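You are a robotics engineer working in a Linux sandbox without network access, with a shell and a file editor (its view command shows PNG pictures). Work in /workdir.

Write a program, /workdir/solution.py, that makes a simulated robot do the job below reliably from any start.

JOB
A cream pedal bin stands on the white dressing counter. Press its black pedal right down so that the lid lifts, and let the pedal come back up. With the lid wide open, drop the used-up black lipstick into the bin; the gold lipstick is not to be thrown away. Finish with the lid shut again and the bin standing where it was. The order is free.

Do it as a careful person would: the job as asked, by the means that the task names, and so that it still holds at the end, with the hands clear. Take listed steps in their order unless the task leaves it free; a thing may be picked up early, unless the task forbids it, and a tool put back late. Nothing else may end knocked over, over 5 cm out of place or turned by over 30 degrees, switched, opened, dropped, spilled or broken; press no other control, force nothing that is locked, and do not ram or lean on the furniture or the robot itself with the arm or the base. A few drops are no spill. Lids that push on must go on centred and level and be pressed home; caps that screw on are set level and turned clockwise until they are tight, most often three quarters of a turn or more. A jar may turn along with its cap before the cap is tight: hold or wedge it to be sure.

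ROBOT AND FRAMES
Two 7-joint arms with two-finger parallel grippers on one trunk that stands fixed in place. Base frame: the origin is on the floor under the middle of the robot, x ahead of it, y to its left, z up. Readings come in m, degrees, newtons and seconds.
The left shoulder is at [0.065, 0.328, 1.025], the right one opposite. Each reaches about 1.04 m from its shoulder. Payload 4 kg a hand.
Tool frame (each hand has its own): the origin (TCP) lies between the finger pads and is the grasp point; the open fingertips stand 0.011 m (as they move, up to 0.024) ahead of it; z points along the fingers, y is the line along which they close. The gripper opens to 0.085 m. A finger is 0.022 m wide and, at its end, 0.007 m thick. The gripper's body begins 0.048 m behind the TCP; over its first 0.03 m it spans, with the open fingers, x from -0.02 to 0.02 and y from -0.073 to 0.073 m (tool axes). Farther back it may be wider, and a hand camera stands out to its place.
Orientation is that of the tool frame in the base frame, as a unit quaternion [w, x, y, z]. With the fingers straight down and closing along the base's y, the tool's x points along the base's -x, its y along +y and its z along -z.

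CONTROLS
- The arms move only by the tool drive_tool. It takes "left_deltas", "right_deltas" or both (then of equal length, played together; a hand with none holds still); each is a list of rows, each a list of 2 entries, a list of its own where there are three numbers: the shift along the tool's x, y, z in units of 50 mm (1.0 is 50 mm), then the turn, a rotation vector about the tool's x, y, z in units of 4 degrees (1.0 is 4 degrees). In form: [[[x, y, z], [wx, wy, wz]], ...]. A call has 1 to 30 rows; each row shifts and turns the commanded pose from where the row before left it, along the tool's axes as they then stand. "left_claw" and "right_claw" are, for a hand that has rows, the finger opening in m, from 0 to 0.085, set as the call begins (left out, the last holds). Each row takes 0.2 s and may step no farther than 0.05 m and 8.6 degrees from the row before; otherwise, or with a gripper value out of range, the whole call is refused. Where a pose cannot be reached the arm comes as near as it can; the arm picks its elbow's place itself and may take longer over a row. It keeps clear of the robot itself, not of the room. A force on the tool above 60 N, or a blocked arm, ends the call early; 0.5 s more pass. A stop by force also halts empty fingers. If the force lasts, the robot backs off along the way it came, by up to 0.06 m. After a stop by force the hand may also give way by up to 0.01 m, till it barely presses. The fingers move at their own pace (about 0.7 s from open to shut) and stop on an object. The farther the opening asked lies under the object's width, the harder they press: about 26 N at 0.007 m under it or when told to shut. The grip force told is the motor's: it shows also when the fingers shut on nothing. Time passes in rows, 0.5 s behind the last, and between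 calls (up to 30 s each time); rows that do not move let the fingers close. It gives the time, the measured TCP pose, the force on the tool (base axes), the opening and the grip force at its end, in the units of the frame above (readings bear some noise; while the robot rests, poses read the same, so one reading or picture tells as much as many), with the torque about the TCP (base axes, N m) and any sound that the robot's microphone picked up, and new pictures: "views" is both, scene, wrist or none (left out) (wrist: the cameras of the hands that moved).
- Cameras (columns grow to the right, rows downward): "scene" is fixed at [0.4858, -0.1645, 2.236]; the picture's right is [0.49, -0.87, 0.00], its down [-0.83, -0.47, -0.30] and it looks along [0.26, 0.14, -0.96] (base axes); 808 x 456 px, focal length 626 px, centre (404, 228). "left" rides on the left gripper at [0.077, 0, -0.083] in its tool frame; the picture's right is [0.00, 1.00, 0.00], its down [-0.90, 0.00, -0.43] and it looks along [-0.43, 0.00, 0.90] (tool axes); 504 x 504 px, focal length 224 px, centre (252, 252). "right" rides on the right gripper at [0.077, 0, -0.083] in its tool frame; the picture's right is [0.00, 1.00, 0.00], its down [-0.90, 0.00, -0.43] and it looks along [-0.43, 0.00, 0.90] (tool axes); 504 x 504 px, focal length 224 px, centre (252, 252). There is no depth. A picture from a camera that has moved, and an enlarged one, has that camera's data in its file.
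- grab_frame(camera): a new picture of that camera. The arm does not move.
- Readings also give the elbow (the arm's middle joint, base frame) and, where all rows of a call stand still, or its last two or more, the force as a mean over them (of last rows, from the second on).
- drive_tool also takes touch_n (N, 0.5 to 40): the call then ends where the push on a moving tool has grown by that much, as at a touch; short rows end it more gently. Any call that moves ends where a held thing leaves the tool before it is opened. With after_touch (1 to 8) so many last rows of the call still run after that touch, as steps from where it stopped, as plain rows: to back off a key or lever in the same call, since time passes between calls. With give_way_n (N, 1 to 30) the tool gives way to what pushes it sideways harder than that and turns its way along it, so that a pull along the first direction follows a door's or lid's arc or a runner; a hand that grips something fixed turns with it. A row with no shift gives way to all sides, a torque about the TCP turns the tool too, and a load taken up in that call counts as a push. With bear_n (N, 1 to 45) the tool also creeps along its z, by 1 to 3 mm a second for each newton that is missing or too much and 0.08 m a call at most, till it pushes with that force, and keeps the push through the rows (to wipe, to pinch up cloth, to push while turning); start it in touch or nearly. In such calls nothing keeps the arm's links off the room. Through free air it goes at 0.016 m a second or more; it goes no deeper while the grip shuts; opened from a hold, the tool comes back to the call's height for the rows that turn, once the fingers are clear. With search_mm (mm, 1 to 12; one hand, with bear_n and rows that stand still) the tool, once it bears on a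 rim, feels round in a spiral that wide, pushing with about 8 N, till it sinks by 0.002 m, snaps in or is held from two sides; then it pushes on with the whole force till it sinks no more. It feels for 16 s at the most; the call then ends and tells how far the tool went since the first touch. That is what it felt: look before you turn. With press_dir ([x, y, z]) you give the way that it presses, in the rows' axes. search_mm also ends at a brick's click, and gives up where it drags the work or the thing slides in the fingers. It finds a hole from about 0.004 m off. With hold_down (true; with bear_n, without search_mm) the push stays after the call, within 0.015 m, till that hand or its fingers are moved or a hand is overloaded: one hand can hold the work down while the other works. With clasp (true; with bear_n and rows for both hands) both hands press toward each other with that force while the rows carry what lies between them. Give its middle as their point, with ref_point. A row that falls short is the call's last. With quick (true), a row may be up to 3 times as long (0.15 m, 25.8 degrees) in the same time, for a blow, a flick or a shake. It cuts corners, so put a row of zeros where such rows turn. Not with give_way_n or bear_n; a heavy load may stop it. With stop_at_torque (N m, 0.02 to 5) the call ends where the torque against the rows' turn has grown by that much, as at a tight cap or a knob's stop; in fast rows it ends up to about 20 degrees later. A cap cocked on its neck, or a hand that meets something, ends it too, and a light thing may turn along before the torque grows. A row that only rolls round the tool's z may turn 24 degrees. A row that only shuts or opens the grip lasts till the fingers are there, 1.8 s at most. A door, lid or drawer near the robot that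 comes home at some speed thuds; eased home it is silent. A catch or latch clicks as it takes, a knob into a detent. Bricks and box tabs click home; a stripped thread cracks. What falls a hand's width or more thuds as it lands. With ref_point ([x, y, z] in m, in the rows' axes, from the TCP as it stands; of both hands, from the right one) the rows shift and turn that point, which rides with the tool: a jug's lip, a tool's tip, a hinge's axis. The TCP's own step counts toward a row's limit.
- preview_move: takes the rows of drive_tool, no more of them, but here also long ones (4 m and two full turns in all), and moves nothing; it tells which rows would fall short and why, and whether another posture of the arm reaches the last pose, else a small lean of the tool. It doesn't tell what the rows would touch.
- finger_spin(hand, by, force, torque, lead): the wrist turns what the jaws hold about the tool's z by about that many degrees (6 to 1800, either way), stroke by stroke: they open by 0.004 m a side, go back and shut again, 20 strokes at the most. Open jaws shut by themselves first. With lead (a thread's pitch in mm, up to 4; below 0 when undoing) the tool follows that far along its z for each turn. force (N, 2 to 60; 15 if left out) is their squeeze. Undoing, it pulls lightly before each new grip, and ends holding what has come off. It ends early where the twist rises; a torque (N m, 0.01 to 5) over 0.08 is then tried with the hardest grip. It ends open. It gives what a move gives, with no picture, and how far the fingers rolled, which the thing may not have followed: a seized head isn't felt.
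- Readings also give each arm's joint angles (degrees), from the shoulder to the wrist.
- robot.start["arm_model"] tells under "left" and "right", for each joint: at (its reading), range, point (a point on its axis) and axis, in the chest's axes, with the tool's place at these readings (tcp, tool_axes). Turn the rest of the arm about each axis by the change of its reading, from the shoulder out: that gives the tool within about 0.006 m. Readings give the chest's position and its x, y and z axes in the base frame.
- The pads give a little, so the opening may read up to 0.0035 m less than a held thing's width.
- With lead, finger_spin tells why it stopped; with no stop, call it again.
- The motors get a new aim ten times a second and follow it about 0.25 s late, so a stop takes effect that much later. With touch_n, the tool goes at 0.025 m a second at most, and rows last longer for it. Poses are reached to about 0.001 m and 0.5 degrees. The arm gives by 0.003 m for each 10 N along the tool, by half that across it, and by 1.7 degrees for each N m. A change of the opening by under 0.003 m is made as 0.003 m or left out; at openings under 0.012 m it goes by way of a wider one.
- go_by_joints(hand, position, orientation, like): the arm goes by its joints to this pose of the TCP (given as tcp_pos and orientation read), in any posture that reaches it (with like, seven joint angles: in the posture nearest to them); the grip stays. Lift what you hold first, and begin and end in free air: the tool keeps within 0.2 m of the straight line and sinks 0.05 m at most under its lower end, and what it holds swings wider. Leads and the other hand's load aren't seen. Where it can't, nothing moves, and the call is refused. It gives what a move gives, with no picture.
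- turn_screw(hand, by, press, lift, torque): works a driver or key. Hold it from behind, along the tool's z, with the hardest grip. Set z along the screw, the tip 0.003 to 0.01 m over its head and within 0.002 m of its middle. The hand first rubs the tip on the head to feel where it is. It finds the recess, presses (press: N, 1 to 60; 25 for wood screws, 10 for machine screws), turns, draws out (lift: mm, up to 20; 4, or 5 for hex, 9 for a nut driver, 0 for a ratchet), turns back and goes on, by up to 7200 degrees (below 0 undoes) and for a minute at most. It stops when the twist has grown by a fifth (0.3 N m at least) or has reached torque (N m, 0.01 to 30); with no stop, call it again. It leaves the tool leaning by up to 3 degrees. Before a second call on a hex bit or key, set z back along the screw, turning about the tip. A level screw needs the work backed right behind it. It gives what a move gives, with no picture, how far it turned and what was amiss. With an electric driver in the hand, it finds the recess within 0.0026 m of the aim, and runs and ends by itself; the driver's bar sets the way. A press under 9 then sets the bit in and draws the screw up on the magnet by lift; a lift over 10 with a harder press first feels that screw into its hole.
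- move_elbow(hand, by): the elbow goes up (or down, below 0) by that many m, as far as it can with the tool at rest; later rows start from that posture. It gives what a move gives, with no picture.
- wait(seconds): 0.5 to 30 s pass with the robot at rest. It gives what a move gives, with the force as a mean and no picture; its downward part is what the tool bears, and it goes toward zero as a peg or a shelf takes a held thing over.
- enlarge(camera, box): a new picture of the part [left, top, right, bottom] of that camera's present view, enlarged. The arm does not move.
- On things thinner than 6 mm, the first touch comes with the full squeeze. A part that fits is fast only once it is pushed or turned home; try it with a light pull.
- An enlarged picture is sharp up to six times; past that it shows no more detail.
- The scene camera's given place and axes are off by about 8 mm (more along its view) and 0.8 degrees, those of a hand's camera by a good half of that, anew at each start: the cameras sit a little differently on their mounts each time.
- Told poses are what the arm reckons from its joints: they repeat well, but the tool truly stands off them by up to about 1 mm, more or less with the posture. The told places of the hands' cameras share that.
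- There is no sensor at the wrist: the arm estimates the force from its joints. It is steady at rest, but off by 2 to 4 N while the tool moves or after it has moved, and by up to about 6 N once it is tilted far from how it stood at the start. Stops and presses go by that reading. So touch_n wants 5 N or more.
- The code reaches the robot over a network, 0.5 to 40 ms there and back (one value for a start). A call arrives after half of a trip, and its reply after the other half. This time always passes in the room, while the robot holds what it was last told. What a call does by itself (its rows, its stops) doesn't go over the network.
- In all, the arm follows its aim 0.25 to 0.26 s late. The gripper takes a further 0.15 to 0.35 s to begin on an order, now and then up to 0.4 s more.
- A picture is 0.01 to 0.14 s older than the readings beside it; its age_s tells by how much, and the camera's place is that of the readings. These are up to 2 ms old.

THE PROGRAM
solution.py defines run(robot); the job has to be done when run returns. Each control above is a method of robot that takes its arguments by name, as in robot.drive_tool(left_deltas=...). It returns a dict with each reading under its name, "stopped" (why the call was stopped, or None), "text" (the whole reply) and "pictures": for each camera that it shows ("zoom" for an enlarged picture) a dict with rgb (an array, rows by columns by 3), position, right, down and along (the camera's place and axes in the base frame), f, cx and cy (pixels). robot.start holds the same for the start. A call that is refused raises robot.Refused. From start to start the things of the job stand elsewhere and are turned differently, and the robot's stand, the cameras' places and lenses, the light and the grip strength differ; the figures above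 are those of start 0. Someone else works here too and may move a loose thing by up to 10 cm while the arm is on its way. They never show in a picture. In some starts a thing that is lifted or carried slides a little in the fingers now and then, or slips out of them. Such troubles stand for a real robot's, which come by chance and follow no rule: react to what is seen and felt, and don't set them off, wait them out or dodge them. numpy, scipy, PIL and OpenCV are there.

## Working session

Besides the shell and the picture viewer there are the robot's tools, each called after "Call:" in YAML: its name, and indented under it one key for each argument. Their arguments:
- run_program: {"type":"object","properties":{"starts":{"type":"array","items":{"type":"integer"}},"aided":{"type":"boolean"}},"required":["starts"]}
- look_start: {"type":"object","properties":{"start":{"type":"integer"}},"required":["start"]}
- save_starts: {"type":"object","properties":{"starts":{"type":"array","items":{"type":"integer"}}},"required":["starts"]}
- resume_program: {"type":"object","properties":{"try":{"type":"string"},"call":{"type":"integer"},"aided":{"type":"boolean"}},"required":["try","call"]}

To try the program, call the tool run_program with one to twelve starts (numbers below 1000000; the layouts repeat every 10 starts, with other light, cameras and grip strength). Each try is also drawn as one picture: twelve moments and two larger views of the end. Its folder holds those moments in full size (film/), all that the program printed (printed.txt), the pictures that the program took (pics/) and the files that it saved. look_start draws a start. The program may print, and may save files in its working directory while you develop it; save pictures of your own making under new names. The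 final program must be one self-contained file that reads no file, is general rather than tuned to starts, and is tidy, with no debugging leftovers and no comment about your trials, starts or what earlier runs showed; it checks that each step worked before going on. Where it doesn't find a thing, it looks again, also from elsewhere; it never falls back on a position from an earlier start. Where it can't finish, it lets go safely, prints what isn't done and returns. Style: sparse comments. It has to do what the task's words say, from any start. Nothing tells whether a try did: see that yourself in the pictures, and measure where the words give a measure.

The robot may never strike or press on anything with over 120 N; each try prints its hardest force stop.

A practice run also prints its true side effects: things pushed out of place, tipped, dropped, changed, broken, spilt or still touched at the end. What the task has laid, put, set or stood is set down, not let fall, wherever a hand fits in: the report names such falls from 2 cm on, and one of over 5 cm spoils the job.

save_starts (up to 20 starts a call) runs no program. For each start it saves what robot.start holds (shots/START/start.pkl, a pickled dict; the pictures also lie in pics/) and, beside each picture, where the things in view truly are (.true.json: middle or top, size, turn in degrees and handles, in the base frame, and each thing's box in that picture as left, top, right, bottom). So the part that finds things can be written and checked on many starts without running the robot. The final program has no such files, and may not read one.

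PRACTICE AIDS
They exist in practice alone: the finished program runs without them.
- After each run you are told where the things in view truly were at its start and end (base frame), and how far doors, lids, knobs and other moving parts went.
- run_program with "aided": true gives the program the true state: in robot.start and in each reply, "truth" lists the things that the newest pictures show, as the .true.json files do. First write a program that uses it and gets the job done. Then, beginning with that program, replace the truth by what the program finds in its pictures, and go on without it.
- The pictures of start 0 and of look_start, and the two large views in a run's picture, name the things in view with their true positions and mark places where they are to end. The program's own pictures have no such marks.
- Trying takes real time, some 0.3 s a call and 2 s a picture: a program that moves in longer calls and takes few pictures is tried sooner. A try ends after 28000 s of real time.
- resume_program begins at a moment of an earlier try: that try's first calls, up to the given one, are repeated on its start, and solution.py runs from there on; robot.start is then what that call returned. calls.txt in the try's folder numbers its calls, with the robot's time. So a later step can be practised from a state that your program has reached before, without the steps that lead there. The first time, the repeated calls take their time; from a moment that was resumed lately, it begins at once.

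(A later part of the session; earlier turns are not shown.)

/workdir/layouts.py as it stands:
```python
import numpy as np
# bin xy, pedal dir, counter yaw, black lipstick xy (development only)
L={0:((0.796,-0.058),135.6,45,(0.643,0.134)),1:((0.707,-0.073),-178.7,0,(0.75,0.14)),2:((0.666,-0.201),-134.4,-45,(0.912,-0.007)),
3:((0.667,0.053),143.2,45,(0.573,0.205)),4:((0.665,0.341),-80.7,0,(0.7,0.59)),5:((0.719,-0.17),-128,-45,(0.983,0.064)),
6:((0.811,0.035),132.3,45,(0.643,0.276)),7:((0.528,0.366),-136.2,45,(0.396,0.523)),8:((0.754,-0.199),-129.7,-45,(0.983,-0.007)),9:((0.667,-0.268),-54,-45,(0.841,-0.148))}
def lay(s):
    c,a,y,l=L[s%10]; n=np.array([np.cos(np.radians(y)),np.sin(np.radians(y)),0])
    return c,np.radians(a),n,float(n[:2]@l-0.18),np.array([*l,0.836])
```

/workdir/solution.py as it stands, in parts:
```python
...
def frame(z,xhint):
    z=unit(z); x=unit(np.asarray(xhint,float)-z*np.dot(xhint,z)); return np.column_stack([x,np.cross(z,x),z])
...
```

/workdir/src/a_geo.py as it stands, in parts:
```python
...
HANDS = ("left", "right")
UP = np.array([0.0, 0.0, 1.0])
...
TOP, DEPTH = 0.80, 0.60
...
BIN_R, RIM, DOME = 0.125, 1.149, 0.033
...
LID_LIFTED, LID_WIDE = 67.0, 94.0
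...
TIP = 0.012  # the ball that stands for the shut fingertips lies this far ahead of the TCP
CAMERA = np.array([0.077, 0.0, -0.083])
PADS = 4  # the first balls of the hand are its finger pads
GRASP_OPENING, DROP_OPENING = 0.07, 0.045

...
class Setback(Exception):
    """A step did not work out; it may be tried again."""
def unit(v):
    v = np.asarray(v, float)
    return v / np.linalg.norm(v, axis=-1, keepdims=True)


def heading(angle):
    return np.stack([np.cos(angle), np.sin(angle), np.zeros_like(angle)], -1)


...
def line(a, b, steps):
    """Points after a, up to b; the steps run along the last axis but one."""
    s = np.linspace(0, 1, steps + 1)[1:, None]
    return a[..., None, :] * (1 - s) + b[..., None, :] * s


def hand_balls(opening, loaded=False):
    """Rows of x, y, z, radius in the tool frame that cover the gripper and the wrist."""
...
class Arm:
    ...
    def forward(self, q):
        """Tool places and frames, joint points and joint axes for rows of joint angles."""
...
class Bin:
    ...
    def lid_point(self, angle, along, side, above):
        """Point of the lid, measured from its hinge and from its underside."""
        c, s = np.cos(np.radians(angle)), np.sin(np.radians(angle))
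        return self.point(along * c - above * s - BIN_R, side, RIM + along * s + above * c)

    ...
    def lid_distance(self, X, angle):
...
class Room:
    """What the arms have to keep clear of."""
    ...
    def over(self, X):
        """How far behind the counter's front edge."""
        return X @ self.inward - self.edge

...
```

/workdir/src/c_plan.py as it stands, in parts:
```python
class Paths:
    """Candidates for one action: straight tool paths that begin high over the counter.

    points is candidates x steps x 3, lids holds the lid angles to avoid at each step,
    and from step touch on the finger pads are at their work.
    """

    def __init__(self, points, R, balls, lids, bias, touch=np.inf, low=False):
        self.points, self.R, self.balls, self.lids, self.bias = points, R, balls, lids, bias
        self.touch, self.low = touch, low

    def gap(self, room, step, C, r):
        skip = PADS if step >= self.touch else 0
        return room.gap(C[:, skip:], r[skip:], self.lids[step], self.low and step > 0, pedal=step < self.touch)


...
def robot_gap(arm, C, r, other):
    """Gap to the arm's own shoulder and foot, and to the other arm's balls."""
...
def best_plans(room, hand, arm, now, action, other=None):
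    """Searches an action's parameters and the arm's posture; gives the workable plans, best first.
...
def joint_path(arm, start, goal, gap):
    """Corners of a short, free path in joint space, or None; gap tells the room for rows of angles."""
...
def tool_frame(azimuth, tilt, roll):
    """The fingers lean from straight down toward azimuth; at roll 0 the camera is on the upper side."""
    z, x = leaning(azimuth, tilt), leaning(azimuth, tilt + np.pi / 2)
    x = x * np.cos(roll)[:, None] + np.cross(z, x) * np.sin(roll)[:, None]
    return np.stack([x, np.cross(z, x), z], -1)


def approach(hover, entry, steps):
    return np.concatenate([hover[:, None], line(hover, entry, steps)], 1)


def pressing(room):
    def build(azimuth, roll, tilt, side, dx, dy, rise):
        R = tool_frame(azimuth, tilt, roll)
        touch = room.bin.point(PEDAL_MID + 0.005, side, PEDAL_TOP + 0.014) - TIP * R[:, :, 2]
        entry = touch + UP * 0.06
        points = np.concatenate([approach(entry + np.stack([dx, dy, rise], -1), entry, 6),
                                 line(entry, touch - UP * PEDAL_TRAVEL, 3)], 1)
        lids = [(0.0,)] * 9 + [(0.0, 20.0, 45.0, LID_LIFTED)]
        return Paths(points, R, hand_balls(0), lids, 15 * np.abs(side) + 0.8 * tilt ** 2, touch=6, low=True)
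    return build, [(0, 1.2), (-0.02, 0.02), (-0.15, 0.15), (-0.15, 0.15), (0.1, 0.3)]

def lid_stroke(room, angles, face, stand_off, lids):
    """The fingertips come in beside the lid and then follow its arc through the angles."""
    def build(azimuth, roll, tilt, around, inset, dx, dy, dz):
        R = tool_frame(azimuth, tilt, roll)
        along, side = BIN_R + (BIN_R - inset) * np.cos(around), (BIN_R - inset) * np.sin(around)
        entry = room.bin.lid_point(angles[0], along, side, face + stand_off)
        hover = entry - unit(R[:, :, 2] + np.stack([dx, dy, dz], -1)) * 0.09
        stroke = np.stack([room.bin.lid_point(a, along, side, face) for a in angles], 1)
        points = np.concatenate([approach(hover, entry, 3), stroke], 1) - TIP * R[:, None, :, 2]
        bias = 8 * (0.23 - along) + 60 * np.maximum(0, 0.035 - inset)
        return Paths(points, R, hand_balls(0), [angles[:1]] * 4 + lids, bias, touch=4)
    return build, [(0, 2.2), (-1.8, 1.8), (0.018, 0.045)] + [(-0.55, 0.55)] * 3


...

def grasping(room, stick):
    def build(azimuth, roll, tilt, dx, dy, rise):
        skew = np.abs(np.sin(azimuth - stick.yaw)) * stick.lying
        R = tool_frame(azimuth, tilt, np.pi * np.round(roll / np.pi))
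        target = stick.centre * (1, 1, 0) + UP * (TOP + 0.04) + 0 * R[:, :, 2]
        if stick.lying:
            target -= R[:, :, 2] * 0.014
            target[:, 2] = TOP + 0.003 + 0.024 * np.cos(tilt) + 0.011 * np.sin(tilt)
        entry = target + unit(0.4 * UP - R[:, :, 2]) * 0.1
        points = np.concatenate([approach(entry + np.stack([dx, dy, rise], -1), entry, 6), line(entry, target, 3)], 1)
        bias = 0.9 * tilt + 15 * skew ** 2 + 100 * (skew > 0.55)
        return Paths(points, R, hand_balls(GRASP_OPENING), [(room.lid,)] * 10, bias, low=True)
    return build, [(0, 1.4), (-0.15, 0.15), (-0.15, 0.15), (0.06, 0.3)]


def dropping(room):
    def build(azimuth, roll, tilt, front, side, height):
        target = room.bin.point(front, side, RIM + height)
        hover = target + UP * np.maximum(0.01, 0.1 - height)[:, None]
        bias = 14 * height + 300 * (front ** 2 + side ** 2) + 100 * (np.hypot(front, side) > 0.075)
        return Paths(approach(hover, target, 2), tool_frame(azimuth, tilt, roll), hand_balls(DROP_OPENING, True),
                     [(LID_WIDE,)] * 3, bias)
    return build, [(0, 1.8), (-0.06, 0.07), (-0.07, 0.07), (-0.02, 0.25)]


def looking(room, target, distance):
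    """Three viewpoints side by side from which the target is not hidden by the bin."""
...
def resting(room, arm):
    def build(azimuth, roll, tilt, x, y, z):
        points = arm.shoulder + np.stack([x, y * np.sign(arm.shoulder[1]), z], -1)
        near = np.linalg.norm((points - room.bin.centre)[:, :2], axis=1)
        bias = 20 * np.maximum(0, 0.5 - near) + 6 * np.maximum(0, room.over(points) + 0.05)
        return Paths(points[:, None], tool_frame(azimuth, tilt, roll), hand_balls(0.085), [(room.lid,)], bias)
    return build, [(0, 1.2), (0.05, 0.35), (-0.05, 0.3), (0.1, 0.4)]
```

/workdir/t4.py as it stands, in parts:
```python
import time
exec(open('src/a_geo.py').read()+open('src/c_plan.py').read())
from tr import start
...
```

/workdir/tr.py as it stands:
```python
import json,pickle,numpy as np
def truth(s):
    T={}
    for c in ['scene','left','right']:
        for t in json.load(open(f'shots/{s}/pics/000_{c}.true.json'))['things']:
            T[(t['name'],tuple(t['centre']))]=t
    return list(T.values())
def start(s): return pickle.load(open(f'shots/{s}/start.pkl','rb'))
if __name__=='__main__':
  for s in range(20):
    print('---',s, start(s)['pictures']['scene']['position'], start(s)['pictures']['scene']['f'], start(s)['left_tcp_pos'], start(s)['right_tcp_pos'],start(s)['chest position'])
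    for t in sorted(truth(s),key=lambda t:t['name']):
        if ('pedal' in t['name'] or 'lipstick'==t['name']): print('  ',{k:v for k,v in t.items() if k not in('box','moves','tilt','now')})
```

```bash
cd /workdir; python3 - <<'E'
s=open('src/c_plan.py').read()
a=s.index('def lid_stroke'); b=s.index('def grasping')
s=s[:a]+'''def pushing_lid(room, start, end):
    """The shut fingers come in beside the lid and follow its arc, so as to leave it at the end angle."""
    way, balls = np.sign(end - start), hand_balls(0)
    face = -0.013 if way > 0 else 0.035
    angles = np.linspace(start, end, 4)
    ahead = [(LID_WIDE + 10,) if way > 0 else np.linspace(a - 15, 0, 4) for a in angles]

    def build(azimuth, roll, tilt, around, inset, stand_off, short, dx, dy, dz):
        R = tool_frame(azimuth, tilt, roll)
        along, side = BIN_R + (BIN_R - inset) * np.cos(around), (BIN_R - inset) * np.sin(around)
        entry = room.bin.lid_point(start, along, side, face - way * stand_off)
        hover = entry - unit(R[:, :, 2] + np.stack([dx, dy, dz], -1)) * 0.09
        stroke = np.stack([room.bin.lid_point(a, along, side, face - way * short) for a in angles], 1)
        points = np.concatenate([approach(hover, entry, 3), stroke], 1) - TIP * R[:, None, :, 2]
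        fingers = points[:, -1, None] + balls[:FINGERS, :3] @ R.transpose(0, 2, 1)
        contact = (room.bin.lid_distance(fingers, end) - balls[:FINGERS, 3]).min(1)
        bias = (8 * (0.23 - along) + 60 * np.maximum(0, 0.035 - inset) + 40 * short
                + 600 * np.maximum(0, (np.abs(contact) if way > 0 else contact) - 0.002))
        return Paths(points, R, balls, [(start,)] * 4 + ahead, bias, touch=4, working=FINGERS)
    return build, [(0, 2.2), (-1.8, 1.8), (0.018, 0.045), (0.02, 0.06), (0, 0.02)] + [(-0.55, 0.55)] * 3


'''+s[b:]
s=s.replace("bias, touch=np.inf, low=False):","bias, touch=np.inf, working=PADS, low=False):").replace("self.touch, self.low = touch, low","self.touch, self.working, self.low = touch, working, low").replace("skip = PADS if","skip = self.working if").replace("and from step touch on the finger pads are at their work.","and from step touch on the first so many working balls may touch.")
s=s.replace('''        bias = 14 * height + 300 * (front ** 2 + side ** 2) + 100 * (np.hypot(front, side) > 0.075)
        return Paths(approach(hover, target, 2), tool_frame(azimuth, tilt, roll), hand_balls(DROP_OPENING, True),
                     [(LID_WIDE,)] * 3, bias)
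    return build, [(0, 1.8),''','''        R = tool_frame(azimuth, tilt, roll)
        bias = 14 * height + 300 * (front ** 2 + side ** 2) + 100 * (np.hypot(front, side) > 0.075)
        bias += 30 * np.maximum(0, np.abs(R[:, 2, 1]) - 0.2)  # no finger under the lipstick
        return Paths(approach(hover, target, 2), R, hand_balls(DROP_OPENING, True), [(LID_WIDE,)] * 3, bias)
    return build, [(0, 1.7),''')
open('src/c_plan.py','w').write(s)
s=open('src/a_geo.py').read()
s=s.replace("PADS = 4  # the first balls of the hand are its finger pads","PADS, FINGERS = 4, 10  # so many of the hand's first balls are its pads, and its whole fingers")
open('src/a_geo.py','w').write(s)
E
cat > t5.py <<'E'
import time,sys
exec(open('src/a_geo.py').read()+open('src/c_plan.py').read())
from tr import start
from layouts import lay
class St: pass
g=np.random.default_rng(5)
def rnd():
    while True:
        y=g.choice([0,45,-45]); n=heading(np.radians(y)); t=np.cross(UP,n)
        c=np.array([g.uniform(0.52,0.82),g.uniform(-0.3,0.38),0]); e=c@n-0.14
        l=c+n*0.04+t*g.uniform(0.18,0.35)+UP*0.836
        rel=g.choice([0,90,180,270])
        if 0.36<e<0.58 and np.linalg.norm((l-[0.065,0.328,0])[:2])<0.985: return c[:2],np.radians(y+rel+g.uniform(-10,10)),n,e,l
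for s in range(int(sys.argv[1]),int(sys.argv[2])):
    d=start(s%10); c,a,n,e,l=lay(s) if s<10 else rnd()
    arms={h:Arm(d['arm_model'][h],np.array(d['chest position']),np.array(d['chest axes'])) for h in HANDS}
    room=Room(Bin(*c,a),n,e); st=St(); st.centre=l; st.lying=False; st.yaw=0
    def P(h,act,other=None):
        p=best_plans(room,h,arms[h],arms[h].at,act,other); return p[0] if p else None
    f=lambda p:'%4.1f/%2.0f'%(p.cost,p.gap*1000) if p else '   -   '
    o='%2d bin %5.2f %5.2f cy%4.0f rel%4.0f |'%(s,*c,np.degrees(np.arctan2(n[1],n[0])),(np.degrees(a-np.arctan2(n[1],n[0]))+45)%360-45)
    for h,k in (HANDS,HANDS[::-1]):
        p=P(h,pressing(room)); w=P(k,pushing_lid(room,LID_LIFTED,91),[(x[0] if x.ndim>1 else x) for x in arms[h].balls(p.q[-1:],p.balls)]) if p else None
        o+=' P%s %s W %s'%(h[0],f(p),f(w))
    room.lid=LID_WIDE; o+=' |'
    for h in HANDS: o+=' G%s %s D %s'%(h[0],f(P(h,grasping(room,st))),f(P(h,dropping(room))))
    o+=' | S '+' '.join(f(P(h,pushing_lid(room,LID_WIDE,73))) for h in HANDS)
    print(o,flush=True)
E
export OMP_NUM_THREADS=1 OPENBLAS_NUM_THREADS=1; python3 t5.py 0 10 > o1 & python3 t5.py 10 45 > o2; wait; cat o1 o2
```

```text
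 0 bin  0.80 -0.06 cy  45 rel  91 | Pl  1.1/41 W  0.9/49 Pr  1.6/36 W  1.6/54 | Gl  0.6/50 D  2.0/49 Gr  1.4/38 D  1.8/48 | S    -     1.6/37
 1 bin  0.71 -0.07 cy   0 rel 181 | Pl  1.7/42 W  0.7/53 Pr  2.5/41 W  0.8/52 | Gl  0.7/52 D  1.6/54 Gr  3.1/26 D  1.2/47 | S  6.0/21  6.9/17
 2 bin  0.67 -0.20 cy -45 rel 271 | Pl  2.3/40 W  0.5/48 Pr  1.6/40 W  1.1/45 | Gl  1.7/56 D  1.8/54 Gr  2.4/43 D  1.0/48 | S  1.0/55  3.1/36
 3 bin  0.67  0.05 cy  45 rel  98 | Pl  1.4/37 W  0.8/47 Pr  2.2/35 W  0.6/56 | Gl  4.2/13 D  1.2/48 Gr    -    D  1.2/43 | S  8.6/15  1.3/51
 4 bin  0.67  0.34 cy   0 rel 279 | Pl  1.7/38 W  2.9/29 Pr  1.4/38 W  0.7/54 | Gl  0.7/54 D  0.9/50 Gr    -    D  2.4/48 | S  0.7/55  6.5/21
 5 bin  0.72 -0.17 cy -45 rel 277 | Pl  2.4/35 W  0.5/53 Pr  1.4/39 W  1.0/55 | Gl  2.0/57 D  2.1/40 Gr  9.3/14 D  1.3/47 | S  0.9/57  3.5/34
 6 bin  0.81  0.04 cy  45 rel  87 | Pl  1.3/41 W  0.8/49 Pr  1.9/41 W  0.8/57 | Gl  0.3/54 D  1.9/44 Gr  0.8/46 D  1.8/45 | S 11.2/ 6  1.4/45
 7 bin  0.53  0.37 cy  45 rel 179 | Pl  1.7/36 W  2.6/40 Pr  1.6/39 W  0.7/47 | Gl  1.0/49 D  0.5/48 Gr  5.7/16 D  2.2/53 | S  2.7/26    -   
 8 bin  0.75 -0.20 cy -45 rel 275 | Pl  2.6/36 W  0.6/47 Pr  1.4/42 W  1.0/46 | Gl  2.5/48 D  2.3/46 Gr  6.5/17 D  1.4/50 | S  1.3/45  3.7/37
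 9 bin  0.67 -0.27 cy -45 rel  -9 | Pl    -    W    -    Pr  3.4/28 W  8.8/16 | Gl  3.6/27 D  5.9/33 Gr  6.5/10 D  1.0/46 | S  0.8/51  0.5/47
10 bin  0.76  0.05 cy -45 rel 261 | Pl  1.6/38 W  1.5/45 Pr  1.1/39 W  0.7/49 | Gl  2.9/29 D  1.8/45 Gr    -    D  1.9/51 | S  1.6/42    -   
11 bin  0.64 -0.27 cy   0 rel 100 | Pl  1.2/40 W  0.7/50 Pr  1.7/38 W  1.3/53 | Gl    -    D  1.9/46 Gr  6.7/11 D  0.9/48 | S  9.9/14  0.6/50
12 bin  0.59 -0.00 cy   0 rel 188 | Pl  1.7/37 W  0.6/54 Pr  1.9/33 W  0.7/52 | Gl  0.2/54 D  1.1/47 Gr  1.4/55 D  1.1/48 | S  2.0/34  4.9/25
13 bin  0.65  0.24 cy   0 rel 176 | Pl  2.3/32 W  1.1/46 Pr  1.9/39 W  0.5/51 | Gl  0.9/48 D  0.8/51 Gr    -    D  1.7/47 | S  7.2/16  4.3/29
14 bin  0.67  0.04 cy   0 rel 260 | Pl  3.4/35 W  0.7/47 Pr  1.3/43 W  1.1/49 | Gl  0.8/49 D  1.3/58 Gr  4.7/24 D  1.4/47 | S  0.7/54  2.7/34
15 bin  0.55  0.27 cy   0 rel 279 | Pl  2.1/38 W  1.7/48 Pr  1.7/41 W  0.9/45 | Gl  0.6/49 D  0.6/44 Gr    -    D  1.7/49 | S  0.6/46  4.1/31
16 bin  0.80  0.08 cy -45 rel  95 | Pl  3.7/27 W  4.6/30 Pr    -    W    -    | Gl    -    D  1.8/46 Gr    -    D  3.2/42 | S  0.8/54  0.7/56
17 bin  0.55  0.17 cy  45 rel 178 | Pl  1.7/37 W  1.1/50 Pr  1.8/36 W  0.6/55 | Gl  0.7/54 D  0.6/50 Gr  1.1/54 D  1.4/45 | S  2.2/35    -   
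18 bin  0.58 -0.03 cy   0 rel 268 | Pl  3.3/30 W  0.5/54 Pr  1.2/44 W  1.4/47 | Gl  0.2/54 D  1.4/45 Gr  1.3/55 D  1.1/47 | S  0.4/49  1.7/39
19 bin  0.70  0.34 cy   0 rel 184 | Pl  2.0/32 W  2.7/56 Pr  1.5/39 W  0.5/52 | Gl  0.6/54 D  1.1/43 Gr    -    D  2.7/46 | S 10.6/ 7    -   
20 bin  0.57  0.18 cy  45 rel 268 | Pl  4.5/21 W  1.4/43 Pr  2.0/37 W  1.5/43 | Gl  0.8/54 D  1.0/49 Gr  1.3/54 D  1.7/53 | S  0.5/49  1.7/47
21 bin  0.66  0.35 cy  45 rel 178 | Pl  1.5/43 W  8.5/22 Pr  1.3/41 W  0.8/50 | Gl  0.3/50 D  1.0/49 Gr  4.5/29 D  2.4/50 | S  2.9/29    -   
22 bin  0.65  0.13 cy   0 rel   8 | Pl  6.6/10 W  2.6/39 Pr    -    W    -    | Gl  0.3/54 D  1.1/46 Gr  7.5/20 D  2.5/47 | S  0.6/48  0.6/51
23 bin  0.64 -0.25 cy   0 rel   7 | Pl  9.7/ 7 W  3.8/40 Pr    -    W    -    | Gl  0.4/54 D  2.1/51 Gr  0.6/54 D  1.5/42 | S  0.8/55  0.7/50
24 bin  0.55  0.29 cy  45 rel 179 | Pl  2.2/32 W  1.4/45 Pr  1.6/38 W  0.8/43 | Gl  0.7/54 D  0.4/46 Gr  2.5/40 D  1.8/50 | S  2.3/35    -   
25 bin  0.52 -0.17 cy   0 rel   9 | Pl  4.6/21 W  1.8/47 Pr  7.6/12 W  1.0/43 | Gl  0.7/44 D  1.4/41 Gr  1.0/48 D  0.8/45 | S  0.7/47  0.5/50
26 bin  0.62  0.24 cy  45 rel 272 | Pl  4.6/21 W  0.8/47 Pr  2.3/38 W  2.0/39 | Gl  0.4/45 D  1.1/49 Gr  1.6/47 D  1.9/48 | S  0.5/54  1.2/42
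27 bin  0.62 -0.05 cy   0 rel 274 | Pl  4.1/24 W  0.5/55 Pr  1.2/41 W  1.8/43 | Gl  0.4/54 D  1.6/59 Gr  1.2/47 D  1.2/46 | S  0.5/52  1.4/44
28 bin  0.70  0.20 cy  45 rel  91 | Pl  1.5/45 W  1.0/58 Pr  2.3/33 W  0.5/56 | Gl  0.1/51 D  1.2/44 Gr  2.1/36 D  2.0/45 | S  3.8/33  1.1/48
29 bin  0.58  0.37 cy  45 rel 189 | Pl  1.5/35 W  6.2/19 Pr  1.6/39 W  0.5/48 | Gl  0.2/54 D  0.6/43 Gr  3.7/40 D  2.2/44 | S  1.4/43    -   
30 bin  0.65 -0.12 cy   0 rel  80 | Pl  1.3/42 W  1.0/49 Pr  2.8/33 W  1.0/44 | Gl    -    D  1.6/54 Gr    -    D  1.2/46 | S  2.1/44  0.4/52
31 bin  0.62  0.13 cy   0 rel 262 | Pl  3.0/25 W  0.9/49 Pr  1.2/41 W  0.8/50 | Gl  0.6/49 D  1.0/46 Gr  3.7/36 D  1.5/48 | S  0.6/47  3.5/36
32 bin  0.63  0.30 cy   0 rel 267 | Pl  1.7/37 W  5.2/14 Pr  1.7/42 W  0.6/49 | Gl  0.7/45 D  0.8/48 Gr    -    D  2.2/51 | S  0.5/52  7.3/18
33 bin  0.55 -0.02 cy   0 rel 260 | Pl  3.1/32 W  0.5/52 Pr  1.3/39 W  1.6/45 | Gl  0.1/54 D  1.2/48 Gr  1.4/55 D  0.7/50 | S  0.4/50  2.2/34
34 bin  0.59  0.31 cy  45 rel  81 | Pl  1.2/41 W  1.4/50 Pr  4.1/28 W  3.0/22 | Gl  0.4/54 D  0.7/56 Gr  2.3/57 D  2.1/52 | S  1.5/44  0.9/47
35 bin  0.66  0.30 cy  45 rel  90 | Pl  1.4/44 W  1.3/47 Pr  2.8/34 W  0.5/51 | Gl  2.7/22 D  0.9/49 Gr    -    D  2.3/39 | S  2.0/43  1.6/48
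36 bin  0.62  0.26 cy  45 rel   6 | Pl  3.9/24 W 12.1/ 6 Pr    -    W    -    | Gl  0.1/48 D  0.6/43 Gr  1.7/48 D  4.8/32 | S  0.5/53  0.5/57
37 bin  0.72 -0.17 cy   0 rel  -9 | Pl    -    W    -    Pr    -    W    -    | Gl  1.1/55 D  3.0/49 Gr  1.2/47 D  1.5/48 | S  0.7/51  0.4/55
38 bin  0.57 -0.18 cy   0 rel  -5 | Pl  8.0/13 W  1.4/41 Pr  6.2/13 W  2.1/44 | Gl  0.5/54 D  1.9/44 Gr  0.9/49 D  0.7/47 | S  0.6/56  0.6/51
39 bin  0.60 -0.09 cy   0 rel 171 | Pl  1.7/38 W  0.5/54 Pr  1.6/36 W  1.0/45 | Gl  0.5/54 D  1.3/50 Gr  1.1/49 D  0.9/50 | S  6.5/21  2.6/33
40 bin  0.57 -0.13 cy   0 rel 182 | Pl  1.9/32 W  0.5/51 Pr  2.1/34 W  1.0/53 | Gl  0.3/54 D  1.4/49 Gr  1.0/54 D  0.8/48 | S  3.5/29  3.5/31
41 bin  0.73  0.05 cy  45 rel   5 | Pl  3.7/24 W  3.2/38 Pr    -    W    -    | Gl  0.1/54 D  1.5/48 Gr  0.8/47 D  2.3/46 | S  0.7/47  0.6/56
42 bin  0.62  0.06 cy   0 rel   5 | Pl  7.7/ 8 W  1.8/44 Pr 12.2/ 6 W  1.6/40 | Gl  0.3/48 D  1.3/51 Gr  2.7/34 D  1.9/51 | S  0.4/49  0.6/57
43 bin  0.79  0.02 cy -45 rel 188 | Pl  1.1/40 W  0.9/46 Pr  1.7/42 W  0.9/58 | Gl  4.8/20 D  1.8/48 Gr    -    D  1.6/45 | S    -     3.9/31
44 bin  0.58 -0.22 cy   0 rel 267 | Pl  7.5/17 W  0.5/57 Pr  1.4/38 W  2.2/39 | Gl  0.4/52 D  2.0/48 Gr  0.9/54 D  0.5/49 | S  0.7/52  1.1/43
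```

```bash
cd /workdir; python3 - <<'E'
s=open('src/c_plan.py').read()
a=s.index('def grasping'); b=s.index('def dropping')
s=s[:a]+'''def grasping(room, stick, opening):
    def build(azimuth, roll, tilt, higher, dx, dy, rise):
        skew = np.abs(np.sin(azimuth - stick.yaw)) * stick.lying
        R = tool_frame(azimuth, tilt, np.pi * np.round(roll / np.pi))
        target = stick.centre * (1, 1, 0) + UP * (TOP + 0.04 + higher[:, None])
        if stick.lying:
            target -= R[:, :, 2] * 0.014
            target[:, 2] = TOP + 0.003 + 0.024 * np.cos(tilt) + 0.011 * np.sin(tilt)
        entry = target + unit(0.4 * UP - R[:, :, 2]) * 0.1
        points = np.concatenate([approach(entry + np.stack([dx, dy, rise], -1), entry, 6), line(entry, target, 3)], 1)
        bias = 0.9 * tilt + 40 * higher + 15 * skew ** 2 + 100 * (skew > 0.55) + 50 * (0.07 - opening)
        return Paths(points, R, hand_balls(opening), [(room.lid,)] * 10, bias, low=True)
    return build, [(0, 1.4), (0, 0.022), (-0.15, 0.15), (-0.15, 0.15), (0.06, 0.3)]


'''+s[b:]
s=s.replace("""        lids = [(0.0,)] * 9 + [(0.0, 20.0, 45.0, LID_LIFTED)]
""","""        lids = [(0.0,)] * 9 + [(0.0, 20.0, 45.0, LID_LIFTED)]
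""")
open('src/c_plan.py','w').write(s)
s=open('src/a_geo.py').read()
s=s.replace("GRASP_OPENING, DROP_OPENING = 0.07, 0.045","DROP_OPENING = 0.045")
open('src/a_geo.py','w').write(s)
E
cat > src/d_body.py <<'E'


class Body:
    """The robot's controls, in terms of poses in the base frame."""

    def __init__(self, robot):
        self.robot, self.state = robot, robot.start
        chest, axes = np.array(robot.start["chest position"]), np.array(robot.start["chest axes"])
        self.arms = {hand: Arm(robot.start["arm_model"][hand], chest, axes) for hand in HANDS}

    def joints(self, hand):
        return np.radians(self.state[hand + "_joint angles"])

    def pose(self, hand):
        R = Rotation.from_quat(np.roll(self.state[hand + "_orientation"], -1)).as_matrix()
        return np.array(self.state[hand + "_tcp_pos"]), R

    def opening(self, hand):
        return self.state[hand + "_opening"]

    def force(self, hand):
        return np.array(self.state[hand + "_ft_force"])

    def holding(self, hand):
        return 0.012 < self.opening(hand) < 0.03

    def balls(self, hand, q=None):
        C, r = self.arms[hand].balls((self.joints(hand) if q is None else q)[None], hand_balls(self.opening(hand)))
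        return C[0], r

    def picture(self, camera):
        return self.robot.grab_frame(camera=camera)["pictures"][camera]

    def wait(self, seconds):
        self.state = self.robot.wait(seconds=seconds)

    def grip(self, hand, opening):
        self.state = self.robot.drive_tool(**{hand + "_deltas": [[[0, 0, 0], [0, 0, 0]]], hand + "_claw": opening})
        self.wait(0.5)

    def shift(self, hand, by, step=0.02, turn=(0, 0, 0), **options):
        """Moves the tool in a straight line; tells whether it got through without a stop."""
        R = self.pose(hand)[1]
        rows = int(np.clip(np.ceil(max(np.linalg.norm(by) / step, np.linalg.norm(turn) / 0.08)), 1, 30))
        turn = np.array(turn) / rows
        deltas = [[(Rotation.from_rotvec(-k * turn).apply(by @ R) / rows / 0.05).tolist(),
                   (np.degrees(turn) / 4).tolist()] for k in range(rows)]
        self.state = self.robot.drive_tool(**{hand + "_deltas": deltas}, **options)
        log('shift',hand,np.round(by,3),self.state[hand+'_tcp_pos'],self.force(hand),self.opening(hand),self.state['stopped'],state=self.state) #DEV
        return not self.state["stopped"]

    def slide(self, hand, p, R, step=0.02, **options):
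        p0, R0 = self.pose(hand)
        return self.shift(hand, p - p0, step, Rotation.from_matrix(R0.T @ R).as_rotvec(), **options)

    def swing(self, hand, goal):
        """Goes by the joints, in legs so short that the tool stays near each leg's chord."""
        arm, start = self.arms[hand], self.joints(hand)
        p, R = arm.forward(line(start, goal, 12))[:2]
        chord = line(self.pose(hand)[0], p[-1], 12)
        if np.linalg.norm(p - chord, axis=1).max() > 0.06 or (chord - p)[:, 2].max() > 0.03:
            if np.abs(goal - start).max() > 0.3:
                return self.swing(hand, (start + goal) / 2) and self.swing(hand, goal)
        orientation = np.roll(Rotation.from_matrix(R[-1]).as_quat(), 1).tolist()
        try:
            self.state = self.robot.go_by_joints(hand=hand, position=p[-1].tolist(), orientation=orientation,
                                                 like=np.degrees(goal).tolist())
        except self.robot.Refused as e:
            log('REFUSED',hand,e,np.degrees(start).round(),np.degrees(goal).round()) #DEV
            return False
        log('swing',hand,np.degrees(goal).round(),'off',np.degrees(self.joints(hand)-goal).round(),self.state['stopped'],state=self.state) #DEV
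        return not self.state["stopped"] and np.abs(self.joints(hand) - goal).max() < 0.6
E
cat > src/e_job.py <<'E'


def other_hand(hand):
    return HANDS[1 - HANDS.index(hand)]


class Job:
    def __init__(self, robot):
        self.body = Body(robot)
        self.eyes = Eyes(self.body)
        self.room = None

    def plans(self, hand, action, other=None):
        return best_plans(self.room, hand, self.body.arms[hand], self.body.joints(hand), action, other)

    def travel(self, plans, loaded=False):
        """Takes the arm to the start of the first plan that it finds a way to."""
        for plan in plans[:12:3]:
            hand, arm = plan.hand, self.body.arms[plan.hand]
            balls, other = hand_balls(self.body.opening(hand), loaded), self.body.balls(other_hand(hand))

            def gap(q):
                C, r = arm.balls(q, balls)
                least = np.minimum(self.room.gap(C, r, (self.room.lid,)), robot_gap(arm, C, r, other))
                return np.minimum(least, self.room.over(C[:, 0])) if loaded else least

            path = joint_path(arm, self.body.joints(hand), plan.q[0], gap)
            log('travel',hand,'cost %.1f gap %.3f tilt %.0f'%(plan.cost,plan.gap,np.degrees(np.arccos(-plan.R[2,2]))),path and len(path)) #DEV
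            if path and all(self.body.swing(hand, q) for q in path[1:]):
                return plan
            if loaded and not self.body.holding(hand):
                raise Setback("the lipstick slipped out of the fingers")
        raise Setback("no free way for the arm")

    def rest(self, hand):
        action = resting(self.room, self.body.arms[hand])
        self.travel(self.plans(hand, action, self.body.balls(other_hand(hand))))

    def best_hand(self, action):
        found = [plans for plans in (self.plans(hand, action) for hand in HANDS) if plans]
        if not found:
            raise Setback("out of reach")
        return min(found, key=lambda plans: plans[0].cost)

    def make_way(self, plans):
        """Takes the other arm back if it stands near these plans."""
        hand = plans[0].hand
        arm, other = self.body.arms[hand], self.body.balls(other_hand(hand))
        q = np.vstack([line(self.body.joints(hand), plans[0].q[0], 8)] + [plan.q for plan in plans[:12:3]])
        if robot_gap(arm, *arm.balls(q, plans[0].balls), other).min() < 0.08:
            self.rest(other_hand(hand))
        return plans

    def scan(self, target, distance):
        plan = self.travel(self.make_way(self.best_hand(looking(self.room, target, distance))))
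        pictures = [self.body.picture(plan.hand)]
        for point in plan.points[1:]:
            self.body.slide(plan.hand, point, plan.R)
            pictures.append(self.body.picture(plan.hand))
        return pictures

    def follow(self, plan, *steps, **options):
        return all(self.body.slide(plan.hand, plan.points[k], plan.R, **options) for k in steps)

    def press(self, plan):
        body, hand = self.body, plan.hand
        self.follow(plan, 6)
        body.picture(hand)
        body.slide(hand, plan.points[-1] + UP * 0.004, plan.R, step=0.004, touch_n=40)
        for _ in range(10):
            z, f = body.pose(hand)[0][2], body.force(hand)[2]
            body.shift(hand, -UP * 0.0025)
            if z - body.pose(hand)[0][2] < 0.0012 and body.force(hand)[2] > f + 2.5:
                break
        log('pressed depth vs plan',body.pose(hand)[0][2]-plan.points[-1][2]) #DEV
        tr(body.robot.grab_frame(camera='scene')) #DEV

    def open_lid(self):
        options = []
        for hand in HANDS:
            presses = self.plans(hand, pressing(self.room))
            if presses:
                widen = pushing_lid(self.room, LID_LIFTED, 91)
                pushes = self.plans(other_hand(hand), widen, self.body.balls(hand, presses[0].q[-1]))
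                if pushes:
                    options.append((presses[0].cost + pushes[0].cost, presses))
        presses = min(options, key=lambda option: option[0])[1]
        self.make_way(presses)
        for hand in HANDS:
            self.body.grip(hand, 0.0)
        press = self.travel(presses)
        self.press(press)
        self.room.lid = LID_LIFTED
        push = self.travel(self.plans(other_hand(press.hand), widen, self.body.balls(press.hand)))
        self.follow(push, 3)
        self.body.picture(push.hand)
        self.follow(push, 5, 7, step=0.008, touch_n=8)
        self.body.wait(1)
        tr(self.body.robot.grab_frame(camera='scene')) #DEV
        self.follow(push, 3, 0)
        self.room.lid = LID_WIDE
        self.follow(press, 6, step=0.008)
        self.follow(press, 0)
        self.rest(press.hand)
        self.rest(push.hand)
        tr(self.body.robot.grab_frame(camera='scene')) #DEV

    def throw(self, stick):
        options = []
        for hand in HANDS:
            drops = self.plans(hand, dropping(self.room))
            for opening in (0.07, 0.048):
                grasps = self.plans(hand, grasping(self.room, stick, opening))
                if grasps and drops:
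                    options.append((grasps[0].cost + drops[0].cost, opening, grasps))
        _, opening, grasps = min(options, key=lambda option: option[0])
        hand = grasps[0].hand
        self.body.grip(hand, opening)
        grasp = self.travel(self.make_way(grasps))
        self.body.picture(hand)
        self.follow(grasp, 6)
        tr(self.body.robot.grab_frame(camera=hand)) #DEV
        self.follow(grasp, 9, step=0.01, touch_n=10)
        self.body.grip(hand, 0.0)
        log('grip',self.body.opening(hand)) #DEV
        self.follow(grasp, 6, 0)
        self.body.picture(hand)
        drop = self.travel(self.plans(hand, dropping(self.room), self.body.balls(other_hand(hand))), loaded=True)
        self.follow(drop, 2)
        self.body.picture(hand)
        self.body.grip(hand, DROP_OPENING)
        log('dropped',state=self.body.state) #DEV
        tr(self.body.robot.grab_frame(camera=hand)) #DEV
        self.follow(drop, 0)

    def shut_lid(self):
        plans = self.make_way(self.best_hand(pushing_lid(self.room, LID_WIDE, 73)))
        self.body.grip(plans[0].hand, 0.0)
        push = self.travel(plans)
        self.follow(push, 3)
        self.follow(push, 5, 7, step=0.008, touch_n=8)
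        self.body.wait(2)
        log('shut',state=self.body.state) #DEV
        self.follow(push, 3, 0)
        self.room.lid = 0.0
        for hand in HANDS:
            self.rest(hand)
        tr(self.body.robot.grab_frame(camera='scene')) #DEV


def run(robot):
    job = Job(robot)
    job.room, stick = job.eyes.stub()
    job.scan(job.room.bin.pedal, 0.45)
    job.scan(stick.centre, 0.45)
    job.open_lid()
    job.throw(stick)
    job.shut_lid()
E
cat > src/b_stub.py <<'E'

class Stick:
    def __init__(self, centre, yaw=None):
        self.centre, self.lying, self.yaw = np.array(centre), yaw is not None, yaw or 0.0
class Eyes:
    def __init__(self, body): self.body = body
    def stub(self):
        b=[t for t in self.body.robot.start['truth'] if t['name']=='pedal bin'][0]
        s=min(L,key=lambda k:np.linalg.norm(np.array(L[k][0])-b['centre'][:2]))
        c,a,n,e,l=lay(s); room=Room(Bin(*c,a),n,e)
        return room,Stick(l)
E
cat > src/dev_log.py <<'E'

def log(*a,state=None):
    extra=''
    if state is not None:
        known=('time','left_','right_','chest','left j','right j')
        extra=' t=%s '%state['time']+' | '.join(l for l in state['text'].split('\n') if not l.startswith(known))
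    print(*a,extra)
def tr(o):
    print('   TRUTH',[(t['name'],t.get('now',t['centre'])) for t in o.get('truth',[]) if 'pedal' in t['name'] or t['name']=='lipstick'])
E
cat src/a_geo.py src/dev_log.py layouts.py src/b_stub.py src/c_plan.py src/d_body.py src/e_job.py > solution.py
```

```text
(no output)
```

Call:
run_program:
  starts: [4]
  aided: true

```text
start 4: the program ran to its end; ended at 140 s after 81 calls; force stops 0; side effects: none; picture: runs/005_start4/film.png
truly, at the start (base frame, m): pedal middle [0.689, 0.193, 0.839], turned to -0.0 degrees (shut 0.0, open 6.0); pedal bin lid middle [0.665, 0.34, 1.163], turned to -0.0 degrees (shut 0.0, open 94.0); pedal bin middle [0.665, 0.341, 0.972], turned 9.0 degrees
truly, at the end (base frame, m): pedal middle [0.689, 0.193, 0.839], turned to -0.0 degrees (shut 0.0, open 6.0); pedal bin lid middle [0.665, 0.34, 1.163], turned to -0.0 degrees (shut 0.0, open 94.0); lipstick middle [0.669, 0.276, 0.835], turned 162.0 degrees; pedal bin middle [0.665, 0.341, 0.972], turned 9.0 degrees
truly, parts that move: pedal turns from 0 (shut) to 6 (open) degrees: -0 at the start, -0 to 6.5 on the way, -0 at the end; pedal bin lid turns from 0 (shut) to 94 (open) degrees: -0 at the start, -0 to 94 on the way, -0 at the end; wax warmer dial turns from 0 (shut) to 120 (open) degrees: 0 at the start, 0 to 0 on the way, 0 at the end; facial steamer switch turns from 0 (shut) to 14 (open) degrees: -0 at the start, -0 to -0 on the way, -0 at the end; nail lamp short timer button slides from 0 (shut) to 3 (open) mm: -0 at the start, -0 to -0 on the way, -0 at the end; nail lamp long timer button slides from 0 (shut) to 3 (open) mm: -0 at the start, -0 to -0 on the way, -0 at the end; eye shadow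 compact lid turns from 0 (shut) to 125 (open) degrees: -0 at the start, -0 to -0 on the way, -0 at the end; dresser make-up drawer slides from 0 (shut) to 370 (open) mm: 0 at the start, 0 to 0 on the way, 0 at the end
 -2. -1.  2.] None  t=82.5 
shift left [ 0.149  0.026 -0.124] [0.6881, 0.5956, 0.9395] [0.  0.3 0.8] 0.0699 None  t=85.0 
   TRUTH [('pedal', -0.0), ('pedal bin lid', 94.0), ('lipstick', [0.7, 0.59, 0.825]), ('pedal bin', [0.665, 0.341, 0.972]), ('lipstick', [0.7, 0.73, 0.825])]
shift left [ 0.012 -0.006 -0.099] [0.7001, 0.5902, 0.8411] [ 1.2 -0.2  0.8] 0.0699 None  t=89.5 
grip 0.0207 
shift left [-0.011  0.005  0.099] [0.6889, 0.5955, 0.9404] [0.9 0.4 0.4] 0.0207 None  t=93.5 
shift left [-0.15  -0.026  0.124] [0.5388, 0.5704, 1.0634] [1.6 0.5 1.4] 0.0207 None  t=96.0 
travel left cost 0.8 gap 0.053 tilt 33 4 
swing left [ -62.   34.  -59.   42.   38.   52. -149.] off [ 0. -1.  3. -0. -3. -1.  2.] None  t=99.4 
swing left [-22.  30. -68.  16.  51.  65. -74.] off [-0. -0.  3.  0. -3. -1.  0.] None  t=104.0 
swing left [-26.  37. -79.  49.  62.  91. -57.] off [ 1. -2.  6.  0. -5. -2.  1.] None  t=106.5 
shift left [ 0.001 -0.    -0.095] [0.6829, 0.3425, 1.1539] [1.2 0.9 1.3] 0.0207 None  t=108.0 
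dropped  t=110.1 
   TRUTH [('pedal', -0.0), ('pedal bin lid', 94.0), ('lipstick', [0.669, 0.276, 0.835]), ('pedal bin', [0.665, 0.341, 0.972])]
shift left [-0.001 -0.     0.095] [0.6815, 0.3424, 1.2491] [0.2 1.1 0.4] 0.0456 None  t=111.7 
travel left cost 0.6 gap 0.054 tilt 57 3 
swing left [ -55.   24. -108.   34.   40.   76.  -69.] off [-1. -1.  4. -0. -5. -1.  2.] None  t=118.8 
swing left [-80.  34. -93.  40.  25.  78. -74.] off [ 0. -0.  2. -1. -2.  0.  1.] None  t=120.7 
shift left [ 0.052 -0.045 -0.059] [0.6162, 0.569, 1.3626] [0.1 2.5 1.6] 0.0 None  t=122.2 
shift left [ 0.014 -0.08   0.009] [0.6308, 0.4885, 1.3717] [0.5 2.4 2.8] 0.0 None  t=126.0 
shift left [ 0.008 -0.051 -0.001] [0.6391, 0.4384, 1.3709] [-0.7  2.1  2.5] 0.0 None  t=128.7 
shut  t=131.2 heard: thud
shift left [-0.022  0.131 -0.008] [0.6166, 0.5695, 1.3628] [1.2 1.  2.3] 0.0 None  t=133.1 
shift left [-0.052  0.044  0.059] [0.5656, 0.6137, 1.4212] [0.5 2.6 1.7] 0.0 None  t=134.6 
travel left cost 0.4 gap 0.190 tilt 15 2 
swing left [-94.  20. -73.  61.  20.  89. -77.] off [ 1. -2.  5.  0. -3. -1.  2.] None  t=136.5 
swing left [-109.    7.  -59.   83.   20.  100.  -82.] off [ 5. -1.  7.  0. -1. -1.  2.] None  t=138.4 
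travel right cost 0.2 gap 0.165 tilt 2 2 
swing right [-141.  -10. -112.   81.  -10.   93.  -57.] off [ 4. -2.  7. -0. -2.  1.  3.] None  t=139.9 
   TRUTH [('pedal', -0.0), ('pedal bin lid', -0.0), ('lipstick', [0.669, 0.276, 0.835]), ('pedal bin', [0.665, 0.341, 0.972])]
```

```bash
cd /workdir; cut -c1-170 runs/005_start4/printed.txt | head -48
```

```text
travel left cost 0.8 gap 0.059 tilt 26 2 
swing left [-107.  -24. -124.   71.   -3.   75. -117.] off [-0. -0. -0. -0. -0.  0.  0.] None  t=3.8 
shift left [0.026 0.061 0.022] [0.54, 0.1447, 1.1715] [0.3 0.7 0.6] 0.0851 None  t=5.1 
shift left [ 0.038 -0.059  0.007] [0.5777, 0.0858, 1.1786] [ 0.3  0.6 -0.1] 0.0851 None  t=6.5 
travel left cost 0.9 gap 0.067 tilt 21 2 
swing left [ -94.   -1. -101.   62.   11.   82. -103.] off [-5.  0. -5. -0.  0.  0.  0.] None  t=9.4 
swing left [-67.  30. -76.  70.  31.  80. -96.] off [ 1. -2.  4.  0. -3. -1.  2.] None  t=11.5 
shift left [0.026 0.062 0.013] [0.5723, 0.5852, 1.176] [0.7 0.6 0.8] 0.0851 None  t=12.9 
shift left [ 0.038 -0.055  0.013] [0.6097, 0.5311, 1.1888] [-0.8  1.   0.4] 0.0851 None  t=14.2 
travel right cost 1.4 gap 0.038 tilt 39 2 
swing right [-131.  -36. -119.   62.  -70.   92.  -82.] off [ 1. -1.  2. -0. -1.  1.  0.] None  t=26.6 
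shift right [ 0.132  0.121 -0.235] [0.6827, 0.1786, 0.9275] [-1.3  1.6 -1.2] 0.0 None  t=30.1 
shift right [ 0.001 -0.001 -0.083] [0.6831, 0.1786, 0.8585] [-5.6 -2.4 14.5] 0.0 None  t=34.8 
shift right [-0.    -0.    -0.002] [0.6833, 0.1789, 0.8532] [-4.  -1.4 11.2] 0.0 None  t=35.5 
shift right [-0.    -0.    -0.002] [0.6832, 0.1789, 0.8491] [-3.5 -0.9  9.6] 0.0 None  t=36.3 heard: click
shift right [-0.    -0.    -0.002] [0.6834, 0.1792, 0.8454] [-2.7 -1.2  8.5] 0.0 None  t=37.0 
shift right [-0.    -0.    -0.002] [0.6835, 0.1794, 0.8423] [-1.5  0.6  7.4] 0.0 None  t=37.7 
shift right [-0.    -0.    -0.002] [0.6833, 0.1794, 0.8408] [-2.7 -0.1  8.5] 0.0 None  t=38.4 
shift right [-0.    -0.    -0.002] [0.6832, 0.1793, 0.8407] [-3.6 -1.2 11.2] 0.0 None  t=39.1 
pressed depth vs plan 0.00035098430245117385 
   TRUTH [('pedal', 6.5), ('pedal bin lid', 68.2), ('lipstick', [0.7, 0.59, 0.825]), ('pedal bin', [0.665, 0.341, 0.972])]
travel left cost 0.8 gap 0.049 tilt 59 3 
swing left [ -64.   14.  -76.   57.   34.   82. -100.] off [-1.  1. -2.  0.  2.  0. -1.] None  t=41.9 
swing left [ -78.   -7.  -87.   63.   33.   76. -106.] off [-0.  0. -0.  0.  0. -0. -0.] None  t=43.5 
swing left [ -91.  -14. -101.   68.   30.   69. -123.] off [ 1. -1.  4.  0. -3. -1.  2.] None  t=45.0 
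shift left [ 0.072  0.016 -0.052] [0.6233, 0.3089, 1.3173] [-0.4  1.9  1.1] 0.0 None  t=46.5 
shift left [-0.012  0.077  0.033] [0.6108, 0.387, 1.3509] [-1.3  0.5 -0.8] 0.0 None  t=50.5 
shift left [-0.009  0.055  0.011] [0.6022, 0.4419, 1.3615] [-0.1  0.7  0.7] 0.0 None  t=53.3 
   TRUTH [('pedal', 6.5), ('pedal bin lid', 94.0), ('pedal bin', [0.665, 0.341, 0.972])]
shift left [ 0.021 -0.133 -0.044] [0.6236, 0.3089, 1.3184] [ 0.3  2.6 -0.8] 0.0 None  t=57.0 
shift left [-0.071 -0.016  0.051] [0.5529, 0.294, 1.3689] [0.3 2.6 0.5] 0.0 None  t=58.5 
shift right [ 0.    -0.002  0.087] [0.6837, 0.1772, 0.9169] [-0.9  1.2 -0.7] 0.0 None  t=61.2 
shift right [-0.133 -0.121  0.246] [0.5496, 0.0562, 1.1612] [ 0.   1.6 -0.1] 0.0 None  t=64.9 
travel right cost 0.5 gap 0.139 tilt 3 2 
swing right [-127.  -13.  -96.   88.  -16.   92.  -54.] off [ 1. -2.  4.  0. -2.  1.  2.] None  t=68.6 
travel left cost 0.3 gap 0.092 tilt 55 3 
swing left [ -97.  -19.  -84.   85.   32.   99. -127.] off [ 0.  1. -1.  0.  1.  1. -1.] None  t=71.2 
swing left [-110.  -19.  -76.   98.   37.   93. -120.] off [-1. -2.  1. -0. -1. -1.  2.] None  t=72.5 
   TRUTH [('pedal', -0.0), ('pedal bin lid', 94.0), ('pedal bin', [0.665, 0.341, 0.972])]
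travel left cost 0.7 gap 0.050 tilt 10 2 
swing left [ -86.   10.  -70.   82.   33.   88. -133.] off [ 3. -2.  6.  0. -2. -1.  2.] None  t=80.4 
swing left [ -62.   41.  -66.   66.   32.   85. -147.] off [ 1. -1.  3. -0. -2. -1.  2.] None  t=82.5 
shift left [ 0.149  0.026 -0.124] [0.6881, 0.5956, 0.9395] [0.  0.3 0.8] 0.0699 None  t=85.0 
   TRUTH [('pedal', -0.0), ('pedal bin lid', 94.0), ('lipstick', [0.7, 0.59, 0.825]), ('pedal bin', [0.665, 0.341, 0.972]), ('lipstick', [0.7, 0.73, 0.825])]
shift left [ 0.012 -0.006 -0.099] [0.7001, 0.5902, 0.8411] [ 1.2 -0.2  0.8] 0.0699 None  t=89.5 
grip 0.0207 
shift left [-0.011  0.005  0.099] [0.6889, 0.5955, 0.9404] [0.9 0.4 0.4] 0.0207 None  t=93.5 
shift left [-0.15  -0.026  0.124] [0.5388, 0.5704, 1.0634] [1.6 0.5 1.4] 0.0207 None  t=96.0 
```

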